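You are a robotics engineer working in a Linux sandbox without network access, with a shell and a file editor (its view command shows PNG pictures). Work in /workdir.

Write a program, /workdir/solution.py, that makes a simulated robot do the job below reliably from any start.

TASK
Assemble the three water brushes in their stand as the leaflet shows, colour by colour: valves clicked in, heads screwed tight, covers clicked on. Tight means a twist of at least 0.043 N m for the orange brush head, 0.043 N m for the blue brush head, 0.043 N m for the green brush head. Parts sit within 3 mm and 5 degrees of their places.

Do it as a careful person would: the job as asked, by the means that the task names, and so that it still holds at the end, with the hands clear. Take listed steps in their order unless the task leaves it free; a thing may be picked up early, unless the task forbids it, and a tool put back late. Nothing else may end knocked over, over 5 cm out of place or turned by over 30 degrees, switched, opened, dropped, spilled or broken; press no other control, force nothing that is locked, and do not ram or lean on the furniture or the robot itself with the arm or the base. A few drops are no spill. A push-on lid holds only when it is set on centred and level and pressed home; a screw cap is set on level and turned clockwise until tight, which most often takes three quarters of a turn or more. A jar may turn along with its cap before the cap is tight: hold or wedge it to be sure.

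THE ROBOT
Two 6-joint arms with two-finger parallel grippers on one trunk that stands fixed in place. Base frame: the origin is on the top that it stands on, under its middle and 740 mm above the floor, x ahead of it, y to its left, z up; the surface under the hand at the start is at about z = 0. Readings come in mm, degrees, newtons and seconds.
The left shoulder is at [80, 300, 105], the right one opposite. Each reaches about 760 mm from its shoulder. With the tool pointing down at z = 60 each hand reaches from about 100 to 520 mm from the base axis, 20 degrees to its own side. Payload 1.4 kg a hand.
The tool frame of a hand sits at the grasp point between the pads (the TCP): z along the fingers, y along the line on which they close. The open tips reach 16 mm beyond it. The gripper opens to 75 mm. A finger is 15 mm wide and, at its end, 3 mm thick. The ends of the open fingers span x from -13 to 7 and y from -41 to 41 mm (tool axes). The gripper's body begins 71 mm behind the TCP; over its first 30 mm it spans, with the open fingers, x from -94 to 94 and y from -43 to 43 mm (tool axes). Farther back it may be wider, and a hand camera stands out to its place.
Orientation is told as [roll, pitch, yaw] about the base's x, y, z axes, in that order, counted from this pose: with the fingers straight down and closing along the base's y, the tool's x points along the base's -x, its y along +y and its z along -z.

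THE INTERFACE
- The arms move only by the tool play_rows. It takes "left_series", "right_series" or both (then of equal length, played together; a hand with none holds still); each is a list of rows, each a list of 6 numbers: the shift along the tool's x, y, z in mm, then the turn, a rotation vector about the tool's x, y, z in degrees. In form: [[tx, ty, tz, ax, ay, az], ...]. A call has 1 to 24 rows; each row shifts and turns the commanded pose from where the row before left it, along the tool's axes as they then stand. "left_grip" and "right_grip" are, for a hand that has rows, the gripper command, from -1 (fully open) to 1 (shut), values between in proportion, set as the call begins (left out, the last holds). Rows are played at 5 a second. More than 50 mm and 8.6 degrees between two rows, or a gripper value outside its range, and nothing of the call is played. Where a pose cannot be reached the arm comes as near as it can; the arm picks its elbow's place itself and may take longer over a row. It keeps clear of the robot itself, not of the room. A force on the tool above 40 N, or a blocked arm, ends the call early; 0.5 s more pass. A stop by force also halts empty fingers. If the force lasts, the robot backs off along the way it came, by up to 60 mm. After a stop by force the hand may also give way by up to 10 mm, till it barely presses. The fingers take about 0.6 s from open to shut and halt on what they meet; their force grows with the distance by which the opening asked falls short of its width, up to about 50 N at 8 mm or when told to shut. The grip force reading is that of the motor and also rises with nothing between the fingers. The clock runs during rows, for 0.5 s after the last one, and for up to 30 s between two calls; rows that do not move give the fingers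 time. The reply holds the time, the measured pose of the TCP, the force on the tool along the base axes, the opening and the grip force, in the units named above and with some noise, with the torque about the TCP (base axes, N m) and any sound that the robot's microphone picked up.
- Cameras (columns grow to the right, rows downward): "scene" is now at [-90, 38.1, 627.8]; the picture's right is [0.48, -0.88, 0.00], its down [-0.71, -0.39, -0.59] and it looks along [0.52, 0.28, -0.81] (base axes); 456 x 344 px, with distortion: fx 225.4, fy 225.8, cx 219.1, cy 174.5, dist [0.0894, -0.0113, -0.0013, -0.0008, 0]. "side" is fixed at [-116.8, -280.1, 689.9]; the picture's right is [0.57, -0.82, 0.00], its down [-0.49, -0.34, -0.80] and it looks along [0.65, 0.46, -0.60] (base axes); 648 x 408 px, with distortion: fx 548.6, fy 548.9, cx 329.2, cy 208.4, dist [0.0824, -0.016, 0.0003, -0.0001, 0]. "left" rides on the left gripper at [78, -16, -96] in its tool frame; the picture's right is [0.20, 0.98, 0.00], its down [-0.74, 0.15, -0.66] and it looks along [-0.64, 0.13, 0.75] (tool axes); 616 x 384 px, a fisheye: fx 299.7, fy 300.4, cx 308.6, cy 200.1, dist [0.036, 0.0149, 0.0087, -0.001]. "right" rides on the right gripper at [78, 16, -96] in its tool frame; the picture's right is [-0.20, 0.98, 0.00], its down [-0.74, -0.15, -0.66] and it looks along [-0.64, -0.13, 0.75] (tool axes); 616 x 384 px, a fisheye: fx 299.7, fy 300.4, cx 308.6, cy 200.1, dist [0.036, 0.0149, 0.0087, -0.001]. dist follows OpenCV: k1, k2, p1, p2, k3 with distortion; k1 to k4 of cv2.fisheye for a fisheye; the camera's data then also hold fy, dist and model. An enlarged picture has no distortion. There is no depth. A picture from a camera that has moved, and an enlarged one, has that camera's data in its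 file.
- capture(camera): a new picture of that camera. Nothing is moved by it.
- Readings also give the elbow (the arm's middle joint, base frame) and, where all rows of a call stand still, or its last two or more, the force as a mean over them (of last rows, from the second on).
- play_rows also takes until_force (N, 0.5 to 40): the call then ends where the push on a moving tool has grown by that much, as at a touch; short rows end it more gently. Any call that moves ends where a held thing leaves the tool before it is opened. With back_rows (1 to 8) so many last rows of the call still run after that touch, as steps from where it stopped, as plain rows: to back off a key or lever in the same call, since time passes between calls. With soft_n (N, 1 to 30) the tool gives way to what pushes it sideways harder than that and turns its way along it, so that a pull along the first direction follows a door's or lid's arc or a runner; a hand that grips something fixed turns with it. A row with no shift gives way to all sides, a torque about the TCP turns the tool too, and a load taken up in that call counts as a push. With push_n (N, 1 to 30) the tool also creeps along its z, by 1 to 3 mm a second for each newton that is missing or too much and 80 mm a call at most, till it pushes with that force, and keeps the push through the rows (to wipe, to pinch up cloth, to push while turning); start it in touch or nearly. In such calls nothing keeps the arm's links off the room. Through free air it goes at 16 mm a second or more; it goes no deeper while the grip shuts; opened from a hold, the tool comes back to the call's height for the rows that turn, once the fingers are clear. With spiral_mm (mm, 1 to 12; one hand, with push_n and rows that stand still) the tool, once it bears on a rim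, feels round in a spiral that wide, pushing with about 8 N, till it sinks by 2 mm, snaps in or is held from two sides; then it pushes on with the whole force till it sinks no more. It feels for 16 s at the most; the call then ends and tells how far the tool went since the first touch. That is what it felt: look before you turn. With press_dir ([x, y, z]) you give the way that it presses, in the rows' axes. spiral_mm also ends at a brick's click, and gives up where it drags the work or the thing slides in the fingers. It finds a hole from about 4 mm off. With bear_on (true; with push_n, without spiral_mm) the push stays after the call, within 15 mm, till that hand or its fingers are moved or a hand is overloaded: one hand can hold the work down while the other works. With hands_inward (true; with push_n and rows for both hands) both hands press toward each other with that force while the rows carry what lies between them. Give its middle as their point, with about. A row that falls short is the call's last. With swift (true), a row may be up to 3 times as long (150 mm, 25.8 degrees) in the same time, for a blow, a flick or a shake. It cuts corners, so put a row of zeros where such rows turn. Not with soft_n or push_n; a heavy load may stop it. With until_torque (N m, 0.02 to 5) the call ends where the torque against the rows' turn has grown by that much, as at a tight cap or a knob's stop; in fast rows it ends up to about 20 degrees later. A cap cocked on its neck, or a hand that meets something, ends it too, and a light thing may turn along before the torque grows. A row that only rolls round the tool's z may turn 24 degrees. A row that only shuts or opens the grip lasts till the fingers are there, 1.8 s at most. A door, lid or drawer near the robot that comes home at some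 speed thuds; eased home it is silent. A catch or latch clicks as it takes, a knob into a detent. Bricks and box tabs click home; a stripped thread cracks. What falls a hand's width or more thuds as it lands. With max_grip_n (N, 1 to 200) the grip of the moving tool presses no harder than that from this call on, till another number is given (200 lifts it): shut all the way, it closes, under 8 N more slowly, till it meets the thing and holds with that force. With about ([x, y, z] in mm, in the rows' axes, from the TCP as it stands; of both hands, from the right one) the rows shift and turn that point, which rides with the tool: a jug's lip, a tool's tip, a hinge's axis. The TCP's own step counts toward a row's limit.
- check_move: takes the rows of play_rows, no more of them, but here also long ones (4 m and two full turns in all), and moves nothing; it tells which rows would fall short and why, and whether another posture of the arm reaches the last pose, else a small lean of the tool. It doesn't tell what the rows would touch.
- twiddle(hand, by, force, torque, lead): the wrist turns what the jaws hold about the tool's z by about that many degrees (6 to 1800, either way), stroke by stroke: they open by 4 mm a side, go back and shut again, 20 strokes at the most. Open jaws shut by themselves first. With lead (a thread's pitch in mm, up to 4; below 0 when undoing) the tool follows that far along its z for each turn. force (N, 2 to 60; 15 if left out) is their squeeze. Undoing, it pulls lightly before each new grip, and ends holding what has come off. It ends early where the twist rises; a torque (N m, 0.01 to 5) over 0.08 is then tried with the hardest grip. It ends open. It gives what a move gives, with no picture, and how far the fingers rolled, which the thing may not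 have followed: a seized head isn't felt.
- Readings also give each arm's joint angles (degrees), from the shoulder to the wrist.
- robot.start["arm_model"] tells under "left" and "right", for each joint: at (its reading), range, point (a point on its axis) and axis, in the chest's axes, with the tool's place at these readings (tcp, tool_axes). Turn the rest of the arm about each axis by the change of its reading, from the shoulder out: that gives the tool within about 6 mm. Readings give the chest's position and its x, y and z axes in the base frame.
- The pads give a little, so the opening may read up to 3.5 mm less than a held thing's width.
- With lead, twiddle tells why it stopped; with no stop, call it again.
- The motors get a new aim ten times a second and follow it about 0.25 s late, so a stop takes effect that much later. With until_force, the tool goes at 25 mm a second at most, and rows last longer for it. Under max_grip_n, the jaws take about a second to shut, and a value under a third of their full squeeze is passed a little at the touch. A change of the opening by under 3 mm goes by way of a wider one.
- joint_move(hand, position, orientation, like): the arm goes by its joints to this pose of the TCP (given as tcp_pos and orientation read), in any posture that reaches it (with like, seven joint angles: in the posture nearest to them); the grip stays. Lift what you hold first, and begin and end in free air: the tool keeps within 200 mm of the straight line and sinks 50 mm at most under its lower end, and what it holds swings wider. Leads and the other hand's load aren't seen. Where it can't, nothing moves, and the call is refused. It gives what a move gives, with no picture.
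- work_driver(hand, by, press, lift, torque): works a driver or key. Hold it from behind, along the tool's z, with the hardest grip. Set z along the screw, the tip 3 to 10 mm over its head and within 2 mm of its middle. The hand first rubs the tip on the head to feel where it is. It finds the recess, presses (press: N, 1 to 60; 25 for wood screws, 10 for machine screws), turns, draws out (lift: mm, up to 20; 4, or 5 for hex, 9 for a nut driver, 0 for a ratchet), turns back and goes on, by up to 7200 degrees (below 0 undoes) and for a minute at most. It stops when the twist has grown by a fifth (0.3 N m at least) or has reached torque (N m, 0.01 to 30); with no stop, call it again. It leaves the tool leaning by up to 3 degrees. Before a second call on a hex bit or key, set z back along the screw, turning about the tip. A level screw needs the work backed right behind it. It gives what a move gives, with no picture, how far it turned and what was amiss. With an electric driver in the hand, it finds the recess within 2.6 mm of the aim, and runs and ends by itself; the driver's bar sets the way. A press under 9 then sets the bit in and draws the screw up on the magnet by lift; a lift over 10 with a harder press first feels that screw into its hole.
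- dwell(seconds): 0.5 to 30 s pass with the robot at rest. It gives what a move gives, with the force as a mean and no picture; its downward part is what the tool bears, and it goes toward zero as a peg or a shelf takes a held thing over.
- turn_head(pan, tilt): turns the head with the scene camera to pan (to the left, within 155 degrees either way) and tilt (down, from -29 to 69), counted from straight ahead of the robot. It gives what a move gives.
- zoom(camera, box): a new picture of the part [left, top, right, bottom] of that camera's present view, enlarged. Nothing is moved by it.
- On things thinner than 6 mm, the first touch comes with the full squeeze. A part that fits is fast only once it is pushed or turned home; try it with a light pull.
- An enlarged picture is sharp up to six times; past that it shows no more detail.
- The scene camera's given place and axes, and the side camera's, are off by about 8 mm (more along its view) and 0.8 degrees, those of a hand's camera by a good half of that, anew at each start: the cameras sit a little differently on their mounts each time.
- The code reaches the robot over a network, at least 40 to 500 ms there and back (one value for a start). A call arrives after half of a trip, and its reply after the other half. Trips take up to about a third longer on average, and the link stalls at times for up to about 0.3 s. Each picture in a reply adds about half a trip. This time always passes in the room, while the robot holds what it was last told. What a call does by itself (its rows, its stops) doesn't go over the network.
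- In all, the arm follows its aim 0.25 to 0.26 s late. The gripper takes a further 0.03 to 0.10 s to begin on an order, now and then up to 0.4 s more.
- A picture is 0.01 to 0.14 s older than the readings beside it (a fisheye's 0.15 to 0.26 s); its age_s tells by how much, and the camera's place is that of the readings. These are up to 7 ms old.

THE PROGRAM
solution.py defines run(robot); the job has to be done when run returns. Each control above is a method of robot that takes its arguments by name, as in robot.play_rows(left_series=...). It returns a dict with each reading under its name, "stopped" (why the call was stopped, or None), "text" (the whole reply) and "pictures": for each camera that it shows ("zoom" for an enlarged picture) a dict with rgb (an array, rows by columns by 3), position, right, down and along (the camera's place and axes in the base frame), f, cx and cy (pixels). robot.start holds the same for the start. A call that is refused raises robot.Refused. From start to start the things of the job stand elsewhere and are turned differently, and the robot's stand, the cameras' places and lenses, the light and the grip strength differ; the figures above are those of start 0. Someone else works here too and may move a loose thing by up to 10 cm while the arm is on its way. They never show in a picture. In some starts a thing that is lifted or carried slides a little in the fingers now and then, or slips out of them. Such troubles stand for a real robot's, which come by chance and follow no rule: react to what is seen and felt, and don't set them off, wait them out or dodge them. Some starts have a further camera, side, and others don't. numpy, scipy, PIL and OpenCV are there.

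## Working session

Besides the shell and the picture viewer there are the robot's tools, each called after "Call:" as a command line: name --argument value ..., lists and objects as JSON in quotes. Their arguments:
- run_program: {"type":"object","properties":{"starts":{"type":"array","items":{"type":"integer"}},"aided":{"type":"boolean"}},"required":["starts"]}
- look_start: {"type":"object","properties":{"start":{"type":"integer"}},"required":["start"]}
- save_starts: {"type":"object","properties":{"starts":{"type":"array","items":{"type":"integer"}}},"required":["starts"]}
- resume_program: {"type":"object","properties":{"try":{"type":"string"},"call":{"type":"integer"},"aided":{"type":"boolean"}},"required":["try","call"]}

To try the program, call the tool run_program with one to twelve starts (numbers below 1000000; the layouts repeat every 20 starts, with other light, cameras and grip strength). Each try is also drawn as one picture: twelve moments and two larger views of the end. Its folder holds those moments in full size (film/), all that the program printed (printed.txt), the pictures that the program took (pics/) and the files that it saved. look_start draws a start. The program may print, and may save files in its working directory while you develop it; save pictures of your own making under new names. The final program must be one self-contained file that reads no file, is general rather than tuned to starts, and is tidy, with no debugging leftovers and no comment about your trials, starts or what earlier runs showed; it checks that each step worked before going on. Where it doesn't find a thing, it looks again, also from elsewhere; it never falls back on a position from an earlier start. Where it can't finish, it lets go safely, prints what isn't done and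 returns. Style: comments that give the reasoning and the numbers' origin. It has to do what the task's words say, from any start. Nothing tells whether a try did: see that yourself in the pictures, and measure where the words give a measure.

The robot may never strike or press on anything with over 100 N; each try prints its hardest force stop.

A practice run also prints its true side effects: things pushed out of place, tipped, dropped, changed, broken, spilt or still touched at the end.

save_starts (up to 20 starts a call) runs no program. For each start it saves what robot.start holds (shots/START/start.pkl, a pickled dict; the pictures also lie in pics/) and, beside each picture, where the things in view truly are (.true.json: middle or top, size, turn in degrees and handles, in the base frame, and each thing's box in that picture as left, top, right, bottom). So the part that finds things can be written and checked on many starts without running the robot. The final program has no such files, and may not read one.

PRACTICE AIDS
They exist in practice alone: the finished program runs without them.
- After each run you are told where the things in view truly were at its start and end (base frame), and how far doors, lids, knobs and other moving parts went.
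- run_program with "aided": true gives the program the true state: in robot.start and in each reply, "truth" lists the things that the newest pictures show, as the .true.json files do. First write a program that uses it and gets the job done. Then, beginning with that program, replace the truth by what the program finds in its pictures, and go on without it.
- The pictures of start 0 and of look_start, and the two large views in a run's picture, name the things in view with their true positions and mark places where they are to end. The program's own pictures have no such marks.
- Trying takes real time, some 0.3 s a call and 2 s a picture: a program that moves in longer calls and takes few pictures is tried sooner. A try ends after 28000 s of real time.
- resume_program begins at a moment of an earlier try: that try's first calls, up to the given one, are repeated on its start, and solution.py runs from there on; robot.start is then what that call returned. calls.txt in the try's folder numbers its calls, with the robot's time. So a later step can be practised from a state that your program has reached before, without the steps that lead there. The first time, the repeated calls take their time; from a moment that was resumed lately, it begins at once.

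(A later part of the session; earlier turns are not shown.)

Call:
run_program --starts '[2,3,4,5,6,7,8,9]' --aided true

```text
start 2: the program ran to its end; ended at 730 s after 284 calls; force stops 0; side effects: none; picture: runs/047_start2/film.png
truly, at the start (base frame, mm): orange brush barrel middle [721.0, 189.0, 22.0], turned 90.0 degrees; blue brush barrel middle [721.0, 129.0, 22.0], turned 90.0 degrees; green brush barrel middle [721.0, 249.0, 22.0], turned 90.0 degrees; orange brush valve middle [335.0, 130.0, 22.0], turned 180.0 degrees; orange brush head middle [270.0, 250.0, 39.0], turned 180.0 degrees; orange bristle cover middle [205.0, 190.0, 33.0], turned 180.0 degrees; blue brush valve middle [335.0, 250.0, 22.0], turned 180.0 degrees; blue brush head middle [270.0, 190.0, 40.0], turned 180.0 degrees; blue bristle cover middle [205.0, 130.0, 33.0], turned 180.0 degrees; green brush valve middle [335.0, 190.0, 22.0], turned 180.0 degrees; green brush head middle [270.0, 130.0, 42.0], turned 180.0 degrees; green bristle cover middle [205.0, 250.0, 33.0], turned 180.0 degrees; water brush stand middle [485.0, 180.0, 29.0], turned 180.0 degrees; water brush leaflet middle [465.0, -142.0, 133.0], turned -177.0 degrees; brush project board middle [485.0, 160.0, 12.0], turned 180.0 degrees
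truly, at the end (base frame, mm): orange brush barrel middle [721.0, 189.0, 22.0], turned 90.0 degrees; blue brush barrel middle [721.0, 129.0, 22.0], turned 90.0 degrees; green brush barrel middle [371.0, 247.0, 17.0], turned -176.0 degrees; orange brush valve middle [335.0, 130.0, 22.0], turned 180.0 degrees; orange brush head middle [270.0, 250.0, 39.0], turned 180.0 degrees; orange bristle cover middle [205.0, 190.0, 33.0], turned 180.0 degrees; blue brush valve middle [335.0, 250.0, 22.0], turned -180.0 degrees; blue brush head middle [270.0, 190.0, 40.0], turned 180.0 degrees; blue bristle cover middle [205.0, 130.0, 33.0], turned 180.0 degrees; green brush valve middle [334.0, 190.0, 22.0], turned -179.0 degrees; green brush head middle [270.0, 130.0, 42.0], turned 180.0 degrees; green bristle cover middle [205.0, 250.0, 33.0], turned 180.0 degrees; water brush stand middle [485.0, 180.0, 29.0], turned 180.0 degrees; brush project board middle [485.0, 160.0, 12.0], turned 180.0 degrees; water brush leaflet middle [465.0, -142.0, 133.0], turned -177.0 degrees
green valve: its place is not seen where it was
green valve: its place is not seen where it was
green valve: its place is not seen where it was
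green valve: its place is not seen where it was
green valve: its place is not seen where it was
green valve: its place is not seen where it was
Not done: orange barrel, blue barrel, orange valve, blue valve, green valve, orange head, blue head, green head, orange cover, blue cover, green cover

start 3: the program ran to its end; ended at 382 s after 154 calls; force stops 0; side effects: none; picture: runs/047_start3/film.png
truly, at the start (base frame, mm): orange brush barrel middle [721.0, 189.0, 22.0], turned 90.0 degrees; blue brush barrel middle [721.0, 129.0, 22.0], turned 90.0 degrees; green brush barrel middle [721.0, 249.0, 22.0], turned 90.0 degrees; orange brush valve middle [335.0, 130.0, 22.0], turned 180.0 degrees; orange brush head middle [270.0, 250.0, 39.0], turned 180.0 degrees; orange bristle cover middle [205.0, 190.0, 33.0], turned 180.0 degrees; blue brush valve middle [335.0, 250.0, 22.0], turned 180.0 degrees; blue brush head middle [270.0, 190.0, 40.0], turned 180.0 degrees; blue bristle cover middle [205.0, 130.0, 33.0], turned 180.0 degrees; green brush valve middle [335.0, 190.0, 22.0], turned 180.0 degrees; green brush head middle [270.0, 130.0, 42.0], turned 180.0 degrees; green bristle cover middle [205.0, 250.0, 33.0], turned 180.0 degrees; water brush stand middle [485.0, 180.0, 29.0], turned 180.0 degrees; water brush leaflet middle [380.0, -130.0, 133.0], turned -175.0 degrees; brush project board middle [485.0, 160.0, 12.0], turned 180.0 degrees
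truly, at the end (base frame, mm): orange brush barrel middle [732.0, 202.0, 20.0], turned 127.0 degrees; blue brush barrel middle [721.0, 129.0, 22.0], turned 90.0 degrees; green brush barrel middle [721.0, 249.0, 22.0], turned 90.0 degrees; orange brush valve middle [335.0, 130.0, 22.0], turned -180.0 degrees; orange brush head middle [270.0, 250.0, 39.0], turned 180.0 degrees; orange bristle cover middle [205.0, 190.0, 33.0], turned 180.0 degrees; blue brush valve middle [335.0, 250.0, 22.0], turned 180.0 degrees; blue brush head middle [270.0, 190.0, 40.0], turned 180.0 degrees; blue bristle cover middle [205.0, 130.0, 33.0], turned 180.0 degrees; green brush valve middle [335.0, 190.0, 22.0], turned 180.0 degrees; green brush head middle [270.0, 130.0, 42.0], turned 180.0 degrees; green bristle cover middle [205.0, 250.0, 33.0], turned 180.0 degrees; water brush leaflet middle [380.0, -130.0, 133.0], turned -175.0 degrees; water brush stand middle [485.0, 180.0, 29.0], turned 180.0 degrees; brush project board middle [485.0, 160.0, 12.0], turned 180.0 degrees
orange barrel: the fingers stand at 17 mm, not on it
orange barrel: the fingers stand at 10 mm, not on it
orange barrel: it is not seen where it was
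orange barrel: the fingers stand at 24 mm, not on it
orange barrel: the fingers stand at 24 mm, not on it
orange barrel: the fingers stand at 24 mm, not on it
Not done: orange barrel, blue barrel, green barrel, orange valve, blue valve, green valve, orange head, blue head, green head, orange cover, blue cover, green cover

start 4: the program ran to its end; ended at 647 s after 247 calls; force stops 0; side effects: none; picture: runs/047_start4/film.png
truly, at the start (base frame, mm): orange brush barrel middle [721.0, 189.0, 22.0], turned 90.0 degrees; blue brush barrel middle [721.0, 129.0, 22.0], turned 90.0 degrees; green brush barrel middle [721.0, 249.0, 22.0], turned 90.0 degrees; orange brush valve middle [335.0, 130.0, 22.0], turned 180.0 degrees; orange brush head middle [270.0, 250.0, 39.0], turned 180.0 degrees; orange bristle cover middle [205.0, 190.0, 33.0], turned 180.0 degrees; blue brush valve middle [335.0, 250.0, 22.0], turned 180.0 degrees; blue brush head middle [270.0, 190.0, 40.0], turned 180.0 degrees; blue bristle cover middle [205.0, 130.0, 33.0], turned 180.0 degrees; green brush valve middle [335.0, 190.0, 22.0], turned 180.0 degrees; green brush head middle [270.0, 130.0, 42.0], turned 180.0 degrees; green bristle cover middle [205.0, 250.0, 33.0], turned 180.0 degrees; water brush stand middle [485.0, 180.0, 29.0], turned 180.0 degrees; water brush leaflet middle [390.0, -130.0, 133.0], turned 178.0 degrees; brush project board middle [485.0, 160.0, 12.0], turned 180.0 degrees
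truly, at the end (base frame, mm): orange brush barrel middle [721.0, 189.0, 22.0], turned 90.0 degrees; blue brush barrel middle [485.0, 180.0, 69.0], turned -83.0 degrees; green brush barrel middle [721.0, 249.0, 22.0], turned 90.0 degrees; orange brush valve middle [335.0, 130.0, 22.0], turned -180.0 degrees; orange brush head middle [270.0, 250.0, 39.0], turned -180.0 degrees; orange bristle cover middle [205.0, 190.0, 33.0], turned -180.0 degrees; blue brush valve middle [335.0, 250.0, 22.0], turned -180.0 degrees; blue brush head middle [270.0, 190.0, 40.0], turned -180.0 degrees; blue bristle cover middle [205.0, 130.0, 33.0], turned -180.0 degrees; green brush valve middle [335.0, 190.0, 22.0], turned 180.0 degrees; green brush head middle [270.0, 130.0, 42.0], turned -180.0 degrees; green bristle cover middle [205.0, 250.0, 33.0], turned -180.0 degrees; water brush leaflet middle [390.0, -130.0, 133.0], turned 178.0 degrees; water brush stand middle [485.0, 180.0, 29.0], turned 180.0 degrees; brush project board middle [485.0, 160.0, 12.0], turned -180.0 degrees
blue valve: it is not seen where it was
blue valve: it is not seen where it was
blue valve: it is not seen where it was
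blue valve: it is not seen where it was
blue valve: it is not seen where it was
blue valve: it is not seen where it was
Not done: orange barrel, green barrel, orange valve, blue valve, green valve, orange head, blue head, green head, orange cover, blue cover, green cover

start 5: the program ran to its end; ended at 1189 s after 421 calls; force stops 0; side effects: brushes head green is still touched; picture: runs/047_start5/film.png
truly, at the start (base frame, mm): orange brush barrel middle [721.0, 189.0, 22.0], turned 90.0 degrees; blue brush barrel middle [721.0, 129.0, 22.0], turned 90.0 degrees; green brush barrel middle [721.0, 249.0, 22.0], turned 90.0 degrees; orange brush valve middle [335.0, 130.0, 22.0], turned 180.0 degrees; orange brush head middle [270.0, 250.0, 39.0], turned 180.0 degrees; orange bristle cover middle [205.0, 190.0, 33.0], turned 180.0 degrees; blue brush valve middle [335.0, 250.0, 22.0], turned 180.0 degrees; blue brush head middle [270.0, 190.0, 40.0], turned 180.0 degrees; blue bristle cover middle [205.0, 130.0, 33.0], turned 180.0 degrees; green brush valve middle [335.0, 190.0, 22.0], turned 180.0 degrees; green brush head middle [270.0, 130.0, 42.0], turned 180.0 degrees; green bristle cover middle [205.0, 250.0, 33.0], turned 180.0 degrees; water brush stand middle [485.0, 180.0, 29.0], turned 180.0 degrees; brush project board middle [485.0, 160.0, 12.0], turned 180.0 degrees; water brush leaflet middle [540.0, -156.0, 133.0], turned 169.0 degrees
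truly, at the end (base frame, mm): orange brush barrel middle [722.0, 189.0, 22.0], turned 90.0 degrees; blue brush barrel middle [722.0, 129.0, 22.0], turned 90.0 degrees; green brush barrel middle [416.0, 175.0, 113.0], turned -67.0 degrees; orange brush valve middle [336.0, 129.0, 22.0], turned -180.0 degrees; orange brush head middle [271.0, 249.0, 39.0], turned -180.0 degrees; orange bristle cover middle [206.0, 189.0, 33.0], turned -180.0 degrees; blue brush valve middle [336.0, 249.0, 22.0], turned -180.0 degrees; blue brush head middle [271.0, 189.0, 40.0], turned -180.0 degrees; blue bristle cover middle [206.0, 129.0, 33.0], turned -180.0 degrees; green brush valve middle [416.0, 174.0, 165.0], turned -173.0 degrees; green brush head middle [415.0, 174.0, 194.0], turned -175.0 degrees; green bristle cover middle [206.0, 249.0, 33.0], turned -180.0 degrees; water brush stand middle [479.0, 180.0, 29.0], turned 179.0 degrees; brush project board middle [486.0, 159.0, 12.0], turned -180.0 degrees; water brush leaflet middle [540.0, -156.0, 133.0], turned 169.0 degrees
green barrel: it sits 2.0 mm too high
green head: its place is not seen where it was
done

start 6: the program ran to its end; ended at 619 s after 245 calls; force stops 0; side effects: none; picture: runs/047_start6/film.png
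truly, at the start (base frame, mm): orange brush barrel middle [721.0, 189.0, 22.0], turned 90.0 degrees; blue brush barrel middle [721.0, 129.0, 22.0], turned 90.0 degrees; green brush barrel middle [721.0, 249.0, 22.0], turned 90.0 degrees; orange brush valve middle [335.0, 130.0, 22.0], turned 180.0 degrees; orange brush head middle [270.0, 250.0, 39.0], turned 180.0 degrees; orange bristle cover middle [205.0, 190.0, 33.0], turned 180.0 degrees; blue brush valve middle [335.0, 250.0, 22.0], turned 180.0 degrees; blue brush head middle [270.0, 190.0, 40.0], turned 180.0 degrees; blue bristle cover middle [205.0, 130.0, 33.0], turned 180.0 degrees; green brush valve middle [335.0, 190.0, 22.0], turned 180.0 degrees; green brush head middle [270.0, 130.0, 42.0], turned 180.0 degrees; green bristle cover middle [205.0, 250.0, 33.0], turned 180.0 degrees; water brush stand middle [485.0, 180.0, 29.0], turned 180.0 degrees; brush project board middle [485.0, 160.0, 12.0], turned 180.0 degrees; water brush leaflet middle [575.0, -146.0, 133.0], turned 178.0 degrees
truly, at the end (base frame, mm): orange brush barrel middle [401.0, 127.0, 17.0], turned 87.0 degrees; blue brush barrel middle [721.0, 129.0, 22.0], turned 90.0 degrees; green brush barrel middle [721.0, 249.0, 22.0], turned 90.0 degrees; orange brush valve middle [334.0, 130.0, 22.0], turned 179.0 degrees; orange brush head middle [270.0, 250.0, 39.0], turned 180.0 degrees; orange bristle cover middle [205.0, 190.0, 33.0], turned 180.0 degrees; blue brush valve middle [335.0, 250.0, 22.0], turned 180.0 degrees; blue brush head middle [270.0, 190.0, 40.0], turned 180.0 degrees; blue bristle cover middle [205.0, 130.0, 33.0], turned -180.0 degrees; green brush valve middle [335.0, 190.0, 22.0], turned -180.0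 degrees; green brush head middle [270.0, 130.0, 42.0], turned -180.0 degrees; green bristle cover middle [205.0, 250.0, 33.0], turned 180.0 degrees; water brush stand middle [485.0, 180.0, 29.0], turned 180.0 degrees; brush project board middle [485.0, 160.0, 12.0], turned 180.0 degrees; water brush leaflet middle [575.0, -146.0, 133.0], turned 178.0 degrees
orange valve: its place is not seen where it was
orange valve: its place is not seen where it was
orange valve: its place is not seen where it was
orange valve: its place is not seen where it was
orange valve: its place is not seen where it was
orange valve: its place is not seen where it was
Not done: blue barrel, green barrel, orange valve, blue valve, green valve, orange head, blue head, green head, orange cover, blue cover, green cover

start 7: the program ran to its end; ended at 720 s after 257 calls; force stops 0; side effects: none; picture: runs/047_start7/film.png
truly, at the start (base frame, mm): orange brush barrel middle [721.0, 189.0, 22.0], turned 90.0 degrees; blue brush barrel middle [721.0, 129.0, 22.0], turned 90.0 degrees; green brush barrel middle [721.0, 249.0, 22.0], turned 90.0 degrees; orange brush valve middle [335.0, 130.0, 22.0], turned 180.0 degrees; orange brush head middle [270.0, 250.0, 39.0], turned 180.0 degrees; orange bristle cover middle [205.0, 190.0, 33.0], turned 180.0 degrees; blue brush valve middle [335.0, 250.0, 22.0], turned 180.0 degrees; blue brush head middle [270.0, 190.0, 40.0], turned 180.0 degrees; blue bristle cover middle [205.0, 130.0, 33.0], turned 180.0 degrees; green brush valve middle [335.0, 190.0, 22.0], turned 180.0 degrees; green brush head middle [270.0, 130.0, 42.0], turned 180.0 degrees; green bristle cover middle [205.0, 250.0, 33.0], turned 180.0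 degrees; water brush stand middle [485.0, 180.0, 29.0], turned 180.0 degrees; water brush leaflet middle [417.0, -135.0, 133.0], turned -178.0 degrees; brush project board middle [485.0, 160.0, 12.0], turned 180.0 degrees
truly, at the end (base frame, mm): orange brush barrel middle [721.0, 189.0, 22.0], turned 90.0 degrees; blue brush barrel middle [471.0, 254.0, 17.0], turned -83.0 degrees; green brush barrel middle [721.0, 249.0, 22.0], turned 90.0 degrees; orange brush valve middle [335.0, 130.0, 22.0], turned 180.0 degrees; orange brush head middle [270.0, 250.0, 39.0], turned 180.0 degrees; orange bristle cover middle [205.0, 190.0, 33.0], turned 180.0 degrees; blue brush valve middle [343.0, 247.0, 34.0], turned 177.0 degrees; blue brush head middle [270.0, 190.0, 40.0], turned 180.0 degrees; blue bristle cover middle [205.0, 130.0, 33.0], turned 180.0 degrees; green brush valve middle [335.0, 190.0, 22.0], turned 180.0 degrees; green brush head middle [270.0, 130.0, 42.0], turned 180.0 degrees; green bristle cover middle [205.0, 250.0, 33.0], turned 180.0 degrees; water brush stand middle [485.0, 180.0, 29.0], turned -180.0 degrees; water brush leaflet middle [417.0, -135.0, 133.0], turned -178.0 degrees; brush project board middle [485.0, 160.0, 12.0], turned 180.0 degrees
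blue valve: its place is not seen where it was
blue valve: its place is not seen where it was
blue valve: its place is not seen where it was
blue valve: its place is not seen where it was
blue valve: its place is not seen where it was
blue valve: its place is not seen where it was
Not done: orange barrel, green barrel, orange valve, blue valve, green valve, orange head, blue head, green head, orange cover, blue cover, green cover

start 8: the program ran to its end; ended at 483 s after 192 calls; force stops 0; side effects: none; picture: runs/047_start8/film.png
truly, at the start (base frame, mm): orange brush barrel middle [721.0, 189.0, 22.0], turned 90.0 degrees; blue brush barrel middle [721.0, 129.0, 22.0], turned 90.0 degrees; green brush barrel middle [721.0, 249.0, 22.0], turned 90.0 degrees; orange brush valve middle [335.0, 130.0, 22.0], turned 180.0 degrees; orange brush head middle [270.0, 250.0, 39.0], turned 180.0 degrees; orange bristle cover middle [205.0, 190.0, 33.0], turned 180.0 degrees; blue brush valve middle [335.0, 250.0, 22.0], turned 180.0 degrees; blue brush head middle [270.0, 190.0, 40.0], turned 180.0 degrees; blue bristle cover middle [205.0, 130.0, 33.0], turned 180.0 degrees; green brush valve middle [335.0, 190.0, 22.0], turned 180.0 degrees; green brush head middle [270.0, 130.0, 42.0], turned 180.0 degrees; green bristle cover middle [205.0, 250.0, 33.0], turned 180.0 degrees; water brush stand middle [485.0, 180.0, 29.0], turned 180.0 degrees; water brush leaflet middle [492.0, -156.0, 133.0], turned 177.0 degrees; brush project board middle [485.0, 160.0, 12.0], turned 180.0 degrees
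truly, at the end (base frame, mm): orange brush barrel middle [721.0, 189.0, 22.0], turned 90.0 degrees; blue brush barrel middle [721.0, 129.0, 22.0], turned 90.0 degrees; green brush barrel middle [258.0, 225.0, 16.0], turned -113.0 degrees; orange brush valve middle [335.0, 130.0, 22.0], turned 180.0 degrees; orange brush head middle [270.0, 250.0, 39.0], turned -180.0 degrees; orange bristle cover middle [205.0, 190.0, 33.0], turned -180.0 degrees; blue brush valve middle [335.0, 250.0, 22.0], turned 180.0 degrees; blue brush head middle [270.0, 190.0, 40.0], turned -180.0 degrees; blue bristle cover middle [205.0, 130.0, 33.0], turned -180.0 degrees; green brush valve middle [331.0, 185.0, 27.0], turned -112.0 degrees; green brush head middle [270.0, 130.0, 42.0], turned -180.0 degrees; green bristle cover middle [204.0, 251.0, 33.0], turned 178.0 degrees; water brush leaflet middle [492.0, -156.0, 133.0], turned 177.0 degrees; water brush stand middle [485.0, 180.0, 29.0], turned -180.0 degrees; brush project board middle [485.0, 160.0, 12.0], turned -180.0 degrees
green valve: its place is not seen where it was
green valve: its place is not seen where it was
green valve: the arm stopped (stopped in row 14 (left hand): the arm was blocked; the commanded pose is now the measured one)
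green valve: its place is not seen where it was
green valve: its place is not seen where it was
green valve: no way to grip it leaves the hand room
green valve: no way to grip it leaves the hand room
Not done: orange barrel, blue barrel, orange valve, blue valve, green valve, orange head, blue head, green head, orange cover, blue cover, green cover

start 9: the program ran to its end; ended at 627 s after 242 calls; force stops 0; side effects: none; picture: runs/047_start9/film.png
truly, at the start (base frame, mm): orange brush barrel middle [721.0, 189.0, 22.0], turned 90.0 degrees; blue brush barrel middle [721.0, 129.0, 22.0], turned 90.0 degrees; green brush barrel middle [721.0, 249.0, 22.0], turned 90.0 degrees; orange brush valve middle [335.0, 130.0, 22.0], turned 180.0 degrees; orange brush head middle [270.0, 250.0, 39.0], turned 180.0 degrees; orange bristle cover middle [205.0, 190.0, 33.0], turned 180.0 degrees; blue brush valve middle [335.0, 250.0, 22.0], turned 180.0 degrees; blue brush head middle [270.0, 190.0, 40.0], turned 180.0 degrees; blue bristle cover middle [205.0, 130.0, 33.0], turned 180.0 degrees; green brush valve middle [335.0, 190.0, 22.0], turned 180.0 degrees; green brush head middle [270.0, 130.0, 42.0], turned 180.0 degrees; green bristle cover middle [205.0, 250.0, 33.0], turned 180.0 degrees; water brush stand middle [485.0, 180.0, 29.0], turned 180.0 degrees; water brush leaflet middle [520.0, -157.0, 133.0], turned -176.0 degrees; brush project board middle [485.0, 160.0, 12.0], turned 180.0 degrees
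truly, at the end (base frame, mm): orange brush barrel middle [624.0, -28.0, 7.0], turned -110.0 degrees; blue brush barrel middle [721.0, 129.0, 22.0], turned 90.0 degrees; green brush barrel middle [721.0, 249.0, 22.0], turned 90.0 degrees; orange brush valve middle [335.0, 130.0, 22.0], turned 180.0 degrees; orange brush head middle [270.0, 250.0, 39.0], turned 180.0 degrees; orange bristle cover middle [205.0, 190.0, 33.0], turned 180.0 degrees; blue brush valve middle [335.0, 250.0, 22.0], turned -180.0 degrees; blue brush head middle [270.0, 190.0, 40.0], turned 180.0 degrees; blue bristle cover middle [205.0, 130.0, 33.0], turned 180.0 degrees; green brush valve middle [335.0, 190.0, 22.0], turned 180.0 degrees; green brush head middle [270.0, 130.0, 42.0], turned 180.0 degrees; green bristle cover middle [205.0, 250.0, 33.0], turned 180.0 degrees; water brush leaflet middle [520.0, -157.0, 133.0], turned -176.0 degrees; water brush stand middle [485.0, 180.0, 29.0], turned 180.0 degrees; brush project board middle [485.0, 160.0, 12.0], turned 180.0 degrees
orange barrel: it is not seen where it was
orange barrel: the arm stopped (stopped in row 5 (left hand): the held thing left the tool; the commanded pose is now the measured one)
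orange barrel: it is nowhere to be seen
orange barrel: it is nowhere to be seen
orange barrel: it is nowhere to be seen
orange barrel: it is nowhere to be seen
Not done: orange barrel, blue barrel, green barrel, orange valve, blue valve, green valve, orange head, blue head, green head, orange cover, blue cover, green cover
```

```bash
cd /workdir; for d in runs/047*; do echo $d $(grep "PRINT\|CHECK\|END\|LOST\|Error\|SLIP" $d/log.txt | cut -c1-90 | tr '\n' ';'); done
```

```text
runs/047_start2 LOST [];CHECKPOINT green_barrel 51 t 129.8 cpu 20 real 121;CHECKPOINT green_valve 182 t 490.5 cpu 31 real 529;PRINT green valve: its place is not seen where it was;PRINT green valve: its place is not seen where it was;PRINT green valve: its place is not seen where it was;PRINT green valve: its place is not seen where it was;PRINT green valve: its place is not seen where it was;PRINT green valve: its place is not seen where it was;PRINT Not done: orange barrel, blue barrel, orange valve, blue valve, green valve, orange ;END calls 284 pics [83] cpu 45 real 783;
runs/047_start3 LOST [];CHECKPOINT orange_barrel 47 t 128.0 cpu 17 real 117;PRINT orange barrel: the fingers stand at 17 mm, not on it;PRINT orange barrel: the fingers stand at 10 mm, not on it;PRINT orange barrel: it is not seen where it was;PRINT orange barrel: the fingers stand at 24 mm, not on it;PRINT orange barrel: the fingers stand at 24 mm, not on it;PRINT orange barrel: the fingers stand at 24 mm, not on it;PRINT Not done: orange barrel, blue barrel, green barrel, orange valve, blue valve, green ;END calls 154 pics [43] cpu 30 real 373;
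runs/047_start4 LOST [];CHECKPOINT blue_barrel 45 t 109.1 cpu 19 real 110;CHECKPOINT blue_valve 159 t 425.7 cpu 30 real 433;PRINT blue valve: it is not seen where it was;PRINT blue valve: it is not seen where it was;PRINT blue valve: it is not seen where it was;PRINT blue valve: it is not seen where it was;PRINT blue valve: it is not seen where it was;PRINT blue valve: it is not seen where it was;PRINT Not done: orange barrel, green barrel, orange valve, blue valve, green valve, orange;END calls 247 pics [75] cpu 49 real 580;
runs/047_start5 LOST [];CHECKPOINT green_barrel 47 t 126.3 cpu 17 real 123;PRINT green barrel: it sits 2.0 mm too high;CHECKPOINT green_valve 148 t 383.1 cpu 26 real 436;CHECKPOINT green_head 257 t 678.9 cpu 38 real 887; hold [ 5.6 0.3 22.9] ang -31.0 SLIP 0.7 mm 3.9 deg; hold [ 4.6 0.4 22.7] ang -26.0 SLIP 3.7 mm 9.3 deg; hold [ 1.8 0.3 23.5] ang -16.1 SLIP 2.9 mm 9.8 deg;PRINT green head: its place is not seen where it was;PRINT done;END calls 421 pics [97] cpu 52 real 1785;
runs/047_start6 LOST [];CHECKPOINT orange_barrel 46 t 122.9 cpu 17 real 115; hold [-72. -11.7 72.3] ang 53.4 SLIP 13.3 mm 8.3 deg;CHECKPOINT orange_valve 114 t 285.4 cpu 22 real 291;PRINT orange valve: its place is not seen where it was;PRINT orange valve: its place is not seen where it was;PRINT orange valve: its place is not seen where it was;PRINT orange valve: its place is not seen where it was;PRINT orange valve: its place is not seen where it was;PRINT orange valve: its place is not seen where it was;PRINT Not done: blue barrel, green barrel, orange valve, blue valve, green valve, orange h;END calls 245 pics [61] cpu 36 real 707;
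runs/047_start7 LOST [];CHECKPOINT blue_barrel 46 t 135.6 cpu 18 real 118;CHECKPOINT blue_valve 151 t 434.2 cpu 27 real 443;PRINT blue valve: its place is not seen where it was;PRINT blue valve: its place is not seen where it was;PRINT blue valve: its place is not seen where it was;PRINT blue valve: its place is not seen where it was;PRINT blue valve: its place is not seen where it was;PRINT blue valve: its place is not seen where it was;PRINT Not done: orange barrel, green barrel, orange valve, blue valve, green valve, orange;END calls 257 pics [70] cpu 40 real 735;
runs/047_start8 LOST [];CHECKPOINT green_barrel 49 t 111.0 cpu 18 real 116;CHECKPOINT green_valve 131 t 332.7 cpu 25 real 373;PRINT green valve: its place is not seen where it was;PRINT green valve: its place is not seen where it was;PRINT green valve: the arm stopped (stopped in row 14 (left hand): the arm was blocked; th; hold [21. 0.3 20.3] ang -72.7 SLIP 13.7 mm 42.8 deg;PRINT green valve: its place is not seen where it was;PRINT green valve: its place is not seen where it was;PRINT green valve: no way to grip it leaves the hand room;PRINT green valve: no way to grip it leaves the hand room;PRINT Not done: orange barrel, blue barrel, orange valve, blue valve, green valve, orange ;END calls 192 pics [55] cpu 36 real 558;
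runs/047_start9 LOST [];CHECKPOINT orange_barrel 40 t 98.3 cpu 15 real 102;PRINT orange barrel: it is not seen where it was; hold [-57.2 30.9 82.3] ang 42.1 SLIP 3.0 mm 2.2 deg;PRINT orange barrel: the arm stopped (stopped in row 5 (left hand): the held thing left th;PRINT orange barrel: it is nowhere to be seen;PRINT orange barrel: it is nowhere to be seen;PRINT orange barrel: it is nowhere to be seen;PRINT orange barrel: it is nowhere to be seen;PRINT Not done: orange barrel, blue barrel, green barrel, orange valve, blue valve, green ;END calls 242 pics [87] cpu 33 real 532;
```

```bash
cd /workdir; for d in runs/047*; do echo $d; grep "TRIAL" $d/log.txt | sed 's/TRIAL //; s/hops/h/; s/miss//; s/  */ /g; s/\[ /[/g; s/ \]/]/g' | cut -c1-170; done
```

```text
runs/047_start2
barrel cone 1 h 4 [-0.2 0.8 3.5] [-0.2 0.3 1.7] [-1.3 0.5 -2.1] [-1.2 1.6 -6.5] t 42
barrel line 1 h 3 [0.4 -0.5 2.1] [0.3 -0.4 1.7] [-0.6 0.7 -0.1] [-1.4 1.7 -5.3] t 34
barrel star 2 h 4 [1.1 1. 5.9] [1.7 -0.7 1.9] [1.9 -1.3 1.9] [2.7 -2.9 2.1] [-1.1 1.2 -7.1] t 48
barrel circle 1 h 4 [1.5 1.1 5.1] [-0.5 -0.2 0.7] [-1.3 0. -2.8] [-1. 1.2 -6.8] t 35
barrel cone 0 h 4 [1.5 1. 4.4] [-0.7 -0.8 -0.] [-1.3 1.2 -3.7] t 29
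barrel line 3 h 1 [0.2 0.6 4.5] [1.4 -0.4 1.8] [1.5 -1. 1.8] [2.3 -2.3 1.8] [4. -2.6 1.8] [-1.2 1.8 -8.2] t 28
barrel star 1 h 4 [2.3 0.6 3.3] [-0.5 0.1 -0.2] [-1.5 0.6 -2.1] [-1.4 1.1 -5.8] t 42
barrel circle 1 h 3 [0.4 0.9 2.5] [0.1 -0.5 1.2] [-1.1 0.1 -0.] [-1.7 1.1 -4.9] t 34
valve cone 1 h 2 [-0.5 0.3 3.4] [0.8 -0.1 70.7] [-0. 0.7 70.3] [-0.5 1.1 67.4] t 22
valve line 0 h 3 [-0.3 -0. -2.6] [0.5 0.2 69.5] [-2.1 1.3 67.4] t 24
runs/047_start3
runs/047_start4
barrel star 1 h 3 [0.6 0.5 4.4] [0.3 -0.9 -0.2] [0.4 0.5 -1.9] [0.6 1.9 -6.1] t 31
barrel circle 1 h 4 [-0.7 -0.3 4.7] [-1.1 -1. 0.5] [0.1 0.7 -1.] [0.3 0.4 -7.2] t 39
barrel cone 0 h 4 [-0.1 1.1 4.2] [0.1 -0.6 -1.9] [0.2 0.2 -3.4] t 38
barrel line 1 h 3 [-0.9 0.1 3.4] [0. 0.2 0.2] [0. 0.5 -0.9] [0.5 1.5 -6.8] t 31
barrel star 1 h 2 [-0.7 -0.1 4.6] [-0.7 -0.4 0.1] [0.2 0.3 -2.8] [0.3 1.7 -4.8] t 22
barrel circle 0 h 1 [-0.5 0.3 2.8] [-0.1 -0.4 -1.1] [0.3 0.4 -3.2] t 8
barrel cone 0 h 4 [-1.3 -0.2 2.1] [0.7 -0.3 -2.1] [0.7 1.1 -4.2] t 37
barrel line 1 h 1 [-0.1 0.1 2.8] [0.2 -0.1 -1.] [0.5 1.6 -2.9] [0.5 1.4 -4.5] t 18
runs/047_start5
barrel circle 0 h 2 [-1. 0.1 2.4] [-0.1 0.4 -0.4] [-0.3 0.8 -3.8] t 16
barrel cone 1 h 1 [-0.4 -0.9 4.1] [1. -0.5 1.8] [-0.1 1. -2.1] [0.2 2.8 -4.7] t 17
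barrel line 1 h 2 [0.2 -0.8 4.6] [-0.1 -0.2 0.7] [-0.2 1. -1.1] [-0.5 0.8 -6.1] t 25
barrel star 1 h 1 [-1. -0.3 2.6] [-0.2 -1. 0.9] [-0.1 -0.4 0.8] [-0.1 1.1 -5.3] t 17
barrel circle 1 h 1 [-0.7 0.1 4.9] [0.1 -0.3 0.2] [-0.4 0.3 -2.4] [-0.2 0.5 -6.9] t 17
barrel cone 1 h 2 [-0.1 -1. 5.2] [-0.6 -0.9 1.] [-0.6 -0.7 0.9] [0.5 2.5 -6.6] t 26
barrel line 1 h 1 [-0. -0.3 5.5] [0. -0.9 1.] [-0.1 -0.7 0.9] [-0. 1.7 -7.7] t 17
barrel star 1 h 2 [-0.7 -0.4 3.] [-0.5 -0.6 1.] [-0.2 -0.2 0.7] [-0.1 1.5 -5.5] t 21
valve star 1 h 1 [-0.2 0.4 3.7] [0.8 -0.1 70.4] [-0.8 0.5 69.6] [-0.5 -0.1 67.7] t 18
valve circle 2 h 3 [0.8 -0.4 4.5] [1. -0.1 71.4] [0.4 0. 71.2] [-0.9 0.1 71.2] [0.1 0.8 67.9] t 39
valve cone 3 h 4 [-1.2 -0.3 3.7] [0.3 -0.7 71.1] [-0.8 -0.5 70.6] [-0.6 -0.6 70.6] [-0.5 -0.1 70.5] [-0.8 1. 67.5] t 49
valve line 2 h 3 [0.3 0.3 5.9] [1.1 -0.4 70.3] [0.8 -0.1 70.4] [1.4 0.2 70.6] [1.9 0.1 66.6] t 36
valve force 2 h 2 [-0. -0.7 4.3] [0.8 -0.4 70.5] [0.5 -0.6 70.6] [-0.2 0.5 70.7] [-1.1 2.4 65.5] t 23
valve star 0 h 2 [0.9 -0.2 2.2] [1.6 -0.9 70.] [1.2 -0.1 69.1] t 21
valve circle 0 h 2 [0.6 -0.1 5.9] [2.6 -1.7 73.3] [2.3 -1.8 69.4] t 17
valve line 3 h 2 [-0.6 -0.5 3.3] [-0.3 0.1 71.7] [-1.1 0.9 70.7] [0.5 -1.3 70.9] [0.8 -0.4 70.8] [0.2 0.7 68.2] t 36
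head circle 0 h 1 [-0.1 1.3 3.1] [1. -0.3 72.6] [1.2 -0.1 69.4] t 13
head cone 0 h 1 [0.9 -0.3 0.4] [1.2 -1. 74.5] [1.6 -0.7 70.] t 12
head line None h 4 [0.9 -0.3 8.7] [7. -3.5 92.] [8.2 -4.5 92.3] [13.7 -6. 92.3] [16.3 -7.1 92.2] [18.3 -7.7 92.4] t 54
head star None h 4 [3.1 -0.8 8.3] [4.5 -2. 86.7] [5.3 -1.8 85.7] [8.7 -4.1 85.2] [12.1 -5.3 85.2] [13.6 -7.1 85.4] t 54
head circle None h 4 [1.5 -0.4 -0.2] [2.3 -0.9 83.] [3.2 -1. 83.1] [5.7 -1.8 82.8] [7.8 -2.5 82.6] [9.6 -3.1 82.6] t 54
head cone 0 h 4 [-21.7 6.4 -11.8] [-13.1 2.1 68.2] [-12.8 1.9 65.6] t 38
head circle None h 1 [-1.3 0.2 2.6] [-1.5 0.2 86.] [-1.2 -0.1 86.4] [-0.1 -1. 86.] [2.2 -1.7 86.3] [3.9 -1.9 86.2] t 29
head cone None h 1 [1.4 -0.3 0.4] [-1.3 1.2 83.4] [-1.1 1. 83.6] [0.3 1.7 84.] [2.5 0.4 84.1] [5.1 -0.4 84.2] t 29
head line None h 1 [0.9 -0.1 -0.] [-1. 0. 83.6] [-1.3 -0.2 83.9] [0. 0.8 84.1] [1. -0.6 83.9] [1.8 -1.1 84.1] t 29
head star None h 1 [1.3 -0.1 -0.6] [-0.2 0.2 83.1] [-1.1 0.4 83.4] [0.3 -0.7 83.3] [4.2 -3.6 83.5] [9.3 -7.4 83.5] t 29
head circle None h 1 [0.4 0. 0.5] [-1.4 -0.1 82.3] [-1.4 -0. 82.6] [-1.1 0.1 82.5] [-1.1 0.1 82.6] [-0.4 -0.4 82.4] t 29
head cone None h 1 [-0.5 0. 1.6] [-1.1 -0.4 79.9] [-1.7 -0.7 80.2] [-0.4 -1.1 80.2] [0.2 -1.6 80.5] [0.7 -0.7 80.3] t 29
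head line None h 1 [-0.7 -0. 1.9] [-0.7 -0.9 77.2] [-1.2 -0.7 77.5] [-1.1 -1.3 77.6] [-0.4 -0.5 77.8] [0.6 -1.2 77.7] t 29
runs/047_start6
barrel cone 0 h 1 [0.4 -0.5 2.8] [0.9 0.1 0.7] [-0.2 -0.5 -5.4] t 12
barrel line 0 h 1 [0.1 -0.2 1.2] [0.8 0.5 -0.5] [0.2 0. -3.8] t 12
barrel star 0 h 1 [0.4 -0.3 1.4] [0.8 0.5 -1.7] [0.3 0. -4.8] t 12
barrel circle 1 h 1 [0.2 -0.9 3.1] [0.3 -0.6 1.] [-0.1 -0.6 0.3] [-0.6 -1.1 -12.6] t 17
barrel cone 0 h 1 [0.9 0. 3.6] [1.4 0.7 0.5] [0.2 -0.4 -5.5] t 12
barrel line 0 h 1 [0.1 -0.5 2.1] [0.9 0.7 -3.7] [0.3 -0.5 -6.7] t 8
barrel star 0 h 1 [-0.2 -0.1 3.] [0.4 0.2 0.3] [0. -0.5 -3.6] t 8
barrel circle 0 h 1 [-0.7 -0.1 2.6] [0.4 0.4 0.1] [0.2 -0.4 -4.4] t 8
valve circle 2 h 3 [0.2 -0. 3.5] [-0.2 0.2 70.8] [-2.1 0.4 69.7] [-2.4 -0. 69.6] [-3.4 0.9 69.2] t 40
valve cone None h 2 [-0.3 -0.4 3.8] [0. -0.4 71.2] [-2.3 0.9 69.6] [-2.2 -0.2 69.7] [-2.2 0.1 69.9] [-2. 0.6 70.4] t 37
valve line None h 1 [-0.8 0.1 5.3] [-0.3 -0.4 72.2] [-2.5 -0.5 69.9] [-1. -1.3 69.9] [-0.6 -2. 70.1] [-0.1 -1.6 70.3] t 29
valve force 2 h 1 [0.4 0.3 3.6] [-0.2 -0.7 70.1] [-3.3 0.8 70.] [-3.1 -0.2 69.7] [-3.8 -0.1 69.5] t 15
valve star 1 h 1 [-0.4 -0.4 3.3] [0.5 -0.1 70.2] [-1.5 0.8 70.1] [-1.7 -1.2 67.2] t 14
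runs/047_start7
barrel line 1 h 2 [-0.4 0.7 3.] [0.7 0.1 0.2] [-0.4 0.5 -1.6] [-0.6 1.7 -5.3] t 28
barrel star 1 h 2 [0.5 0.7 4.1] [-0. -0.8 0.3] [-1. -0.2 -2.6] [-1.2 0.3 -6.2] t 24
barrel circle 0 h 4 [0.5 1.1 3.4] [0.4 -0.6 -0.1] [-0.5 0.6 -3.6] t 40
barrel cone 1 h 2 [0.6 0.7 3.2] [-0.2 -0.2 0.2] [-1.2 0.2 -1.5] [-0.6 2.4 -6.5] t 28
barrel line 0 h 1 [0.7 0.2 3.6] [-0.1 -0.5 -0.3] [-0.7 -0. -3.4] t 13
barrel star 0 h 2 [-0.1 1. 4.2] [-0.3 -1.4 -0.3] [-0.9 -0.1 -3.4] t 14
barrel circle 1 h 4 [0.7 0.8 3.7] [-0.2 -0.5 -0.3] [-1.1 -0.1 -2.5] [-0.8 1.4 -7.5] t 46
barrel cone 0 h 2 [0.2 0.9 4.2] [0. -0.2 0.1] [-1.3 -0.5 -3.3] t 22
valve cone 1 h 4 [0.5 0.4 5.1] [0.1 -0.4 71.2] [-0.9 -1.1 70.9] [0.1 0.4 65.9] t 43
runs/047_start8
barrel star 1 h 2 [-0.7 -0.1 2.2] [0.1 -1.2 0.7] [-0.6 0.5 -1.6] [-0.6 1.4 -6.2] t 22
barrel circle 0 h 1 [-0.9 -0.6 3.2] [0.1 -0. -0.5] [-0. 0.9 -3.4] t 12
barrel cone 0 h 1 [-0.1 -0.3 3.9] [0.9 -0.1 0.3] [-0.1 0.8 -3.8] t 12
barrel line 1 h 1 [-0.5 0.7 3.4] [0.9 -1.3 0.7] [0.9 -0.6 0.7] [-0. 1.3 -4.6] t 18
barrel star 1 h 1 [-0.5 -0.5 4.6] [-0.2 -1.5 1.8] [0.2 -0.5 0.7] [-0.4 1.2 -5.6] t 18
barrel circle 1 h 1 [0.4 -0.4 3.4] [0.3 -0.7 1.4] [-0.2 -0.2 0.5] [-0.2 0. -4.2] t 17
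barrel cone 1 h 1 [-0.3 -0. 1.9] [-0.3 0. 0.6] [0.2 0.9 -1.5] [0.6 2.6 -4.7] t 17
barrel line 1 h 3 [0.1 0.3 2.2] [-0.2 0.2 -1.1] [-0.2 0.4 -2.4] [0.1 1.5 -7.] t 34
valve line 0 h 2 [-0.6 -0.6 3.7] [0.8 -0.3 71.1] [-0.1 1.8 68.4] t 21
runs/047_start9
```

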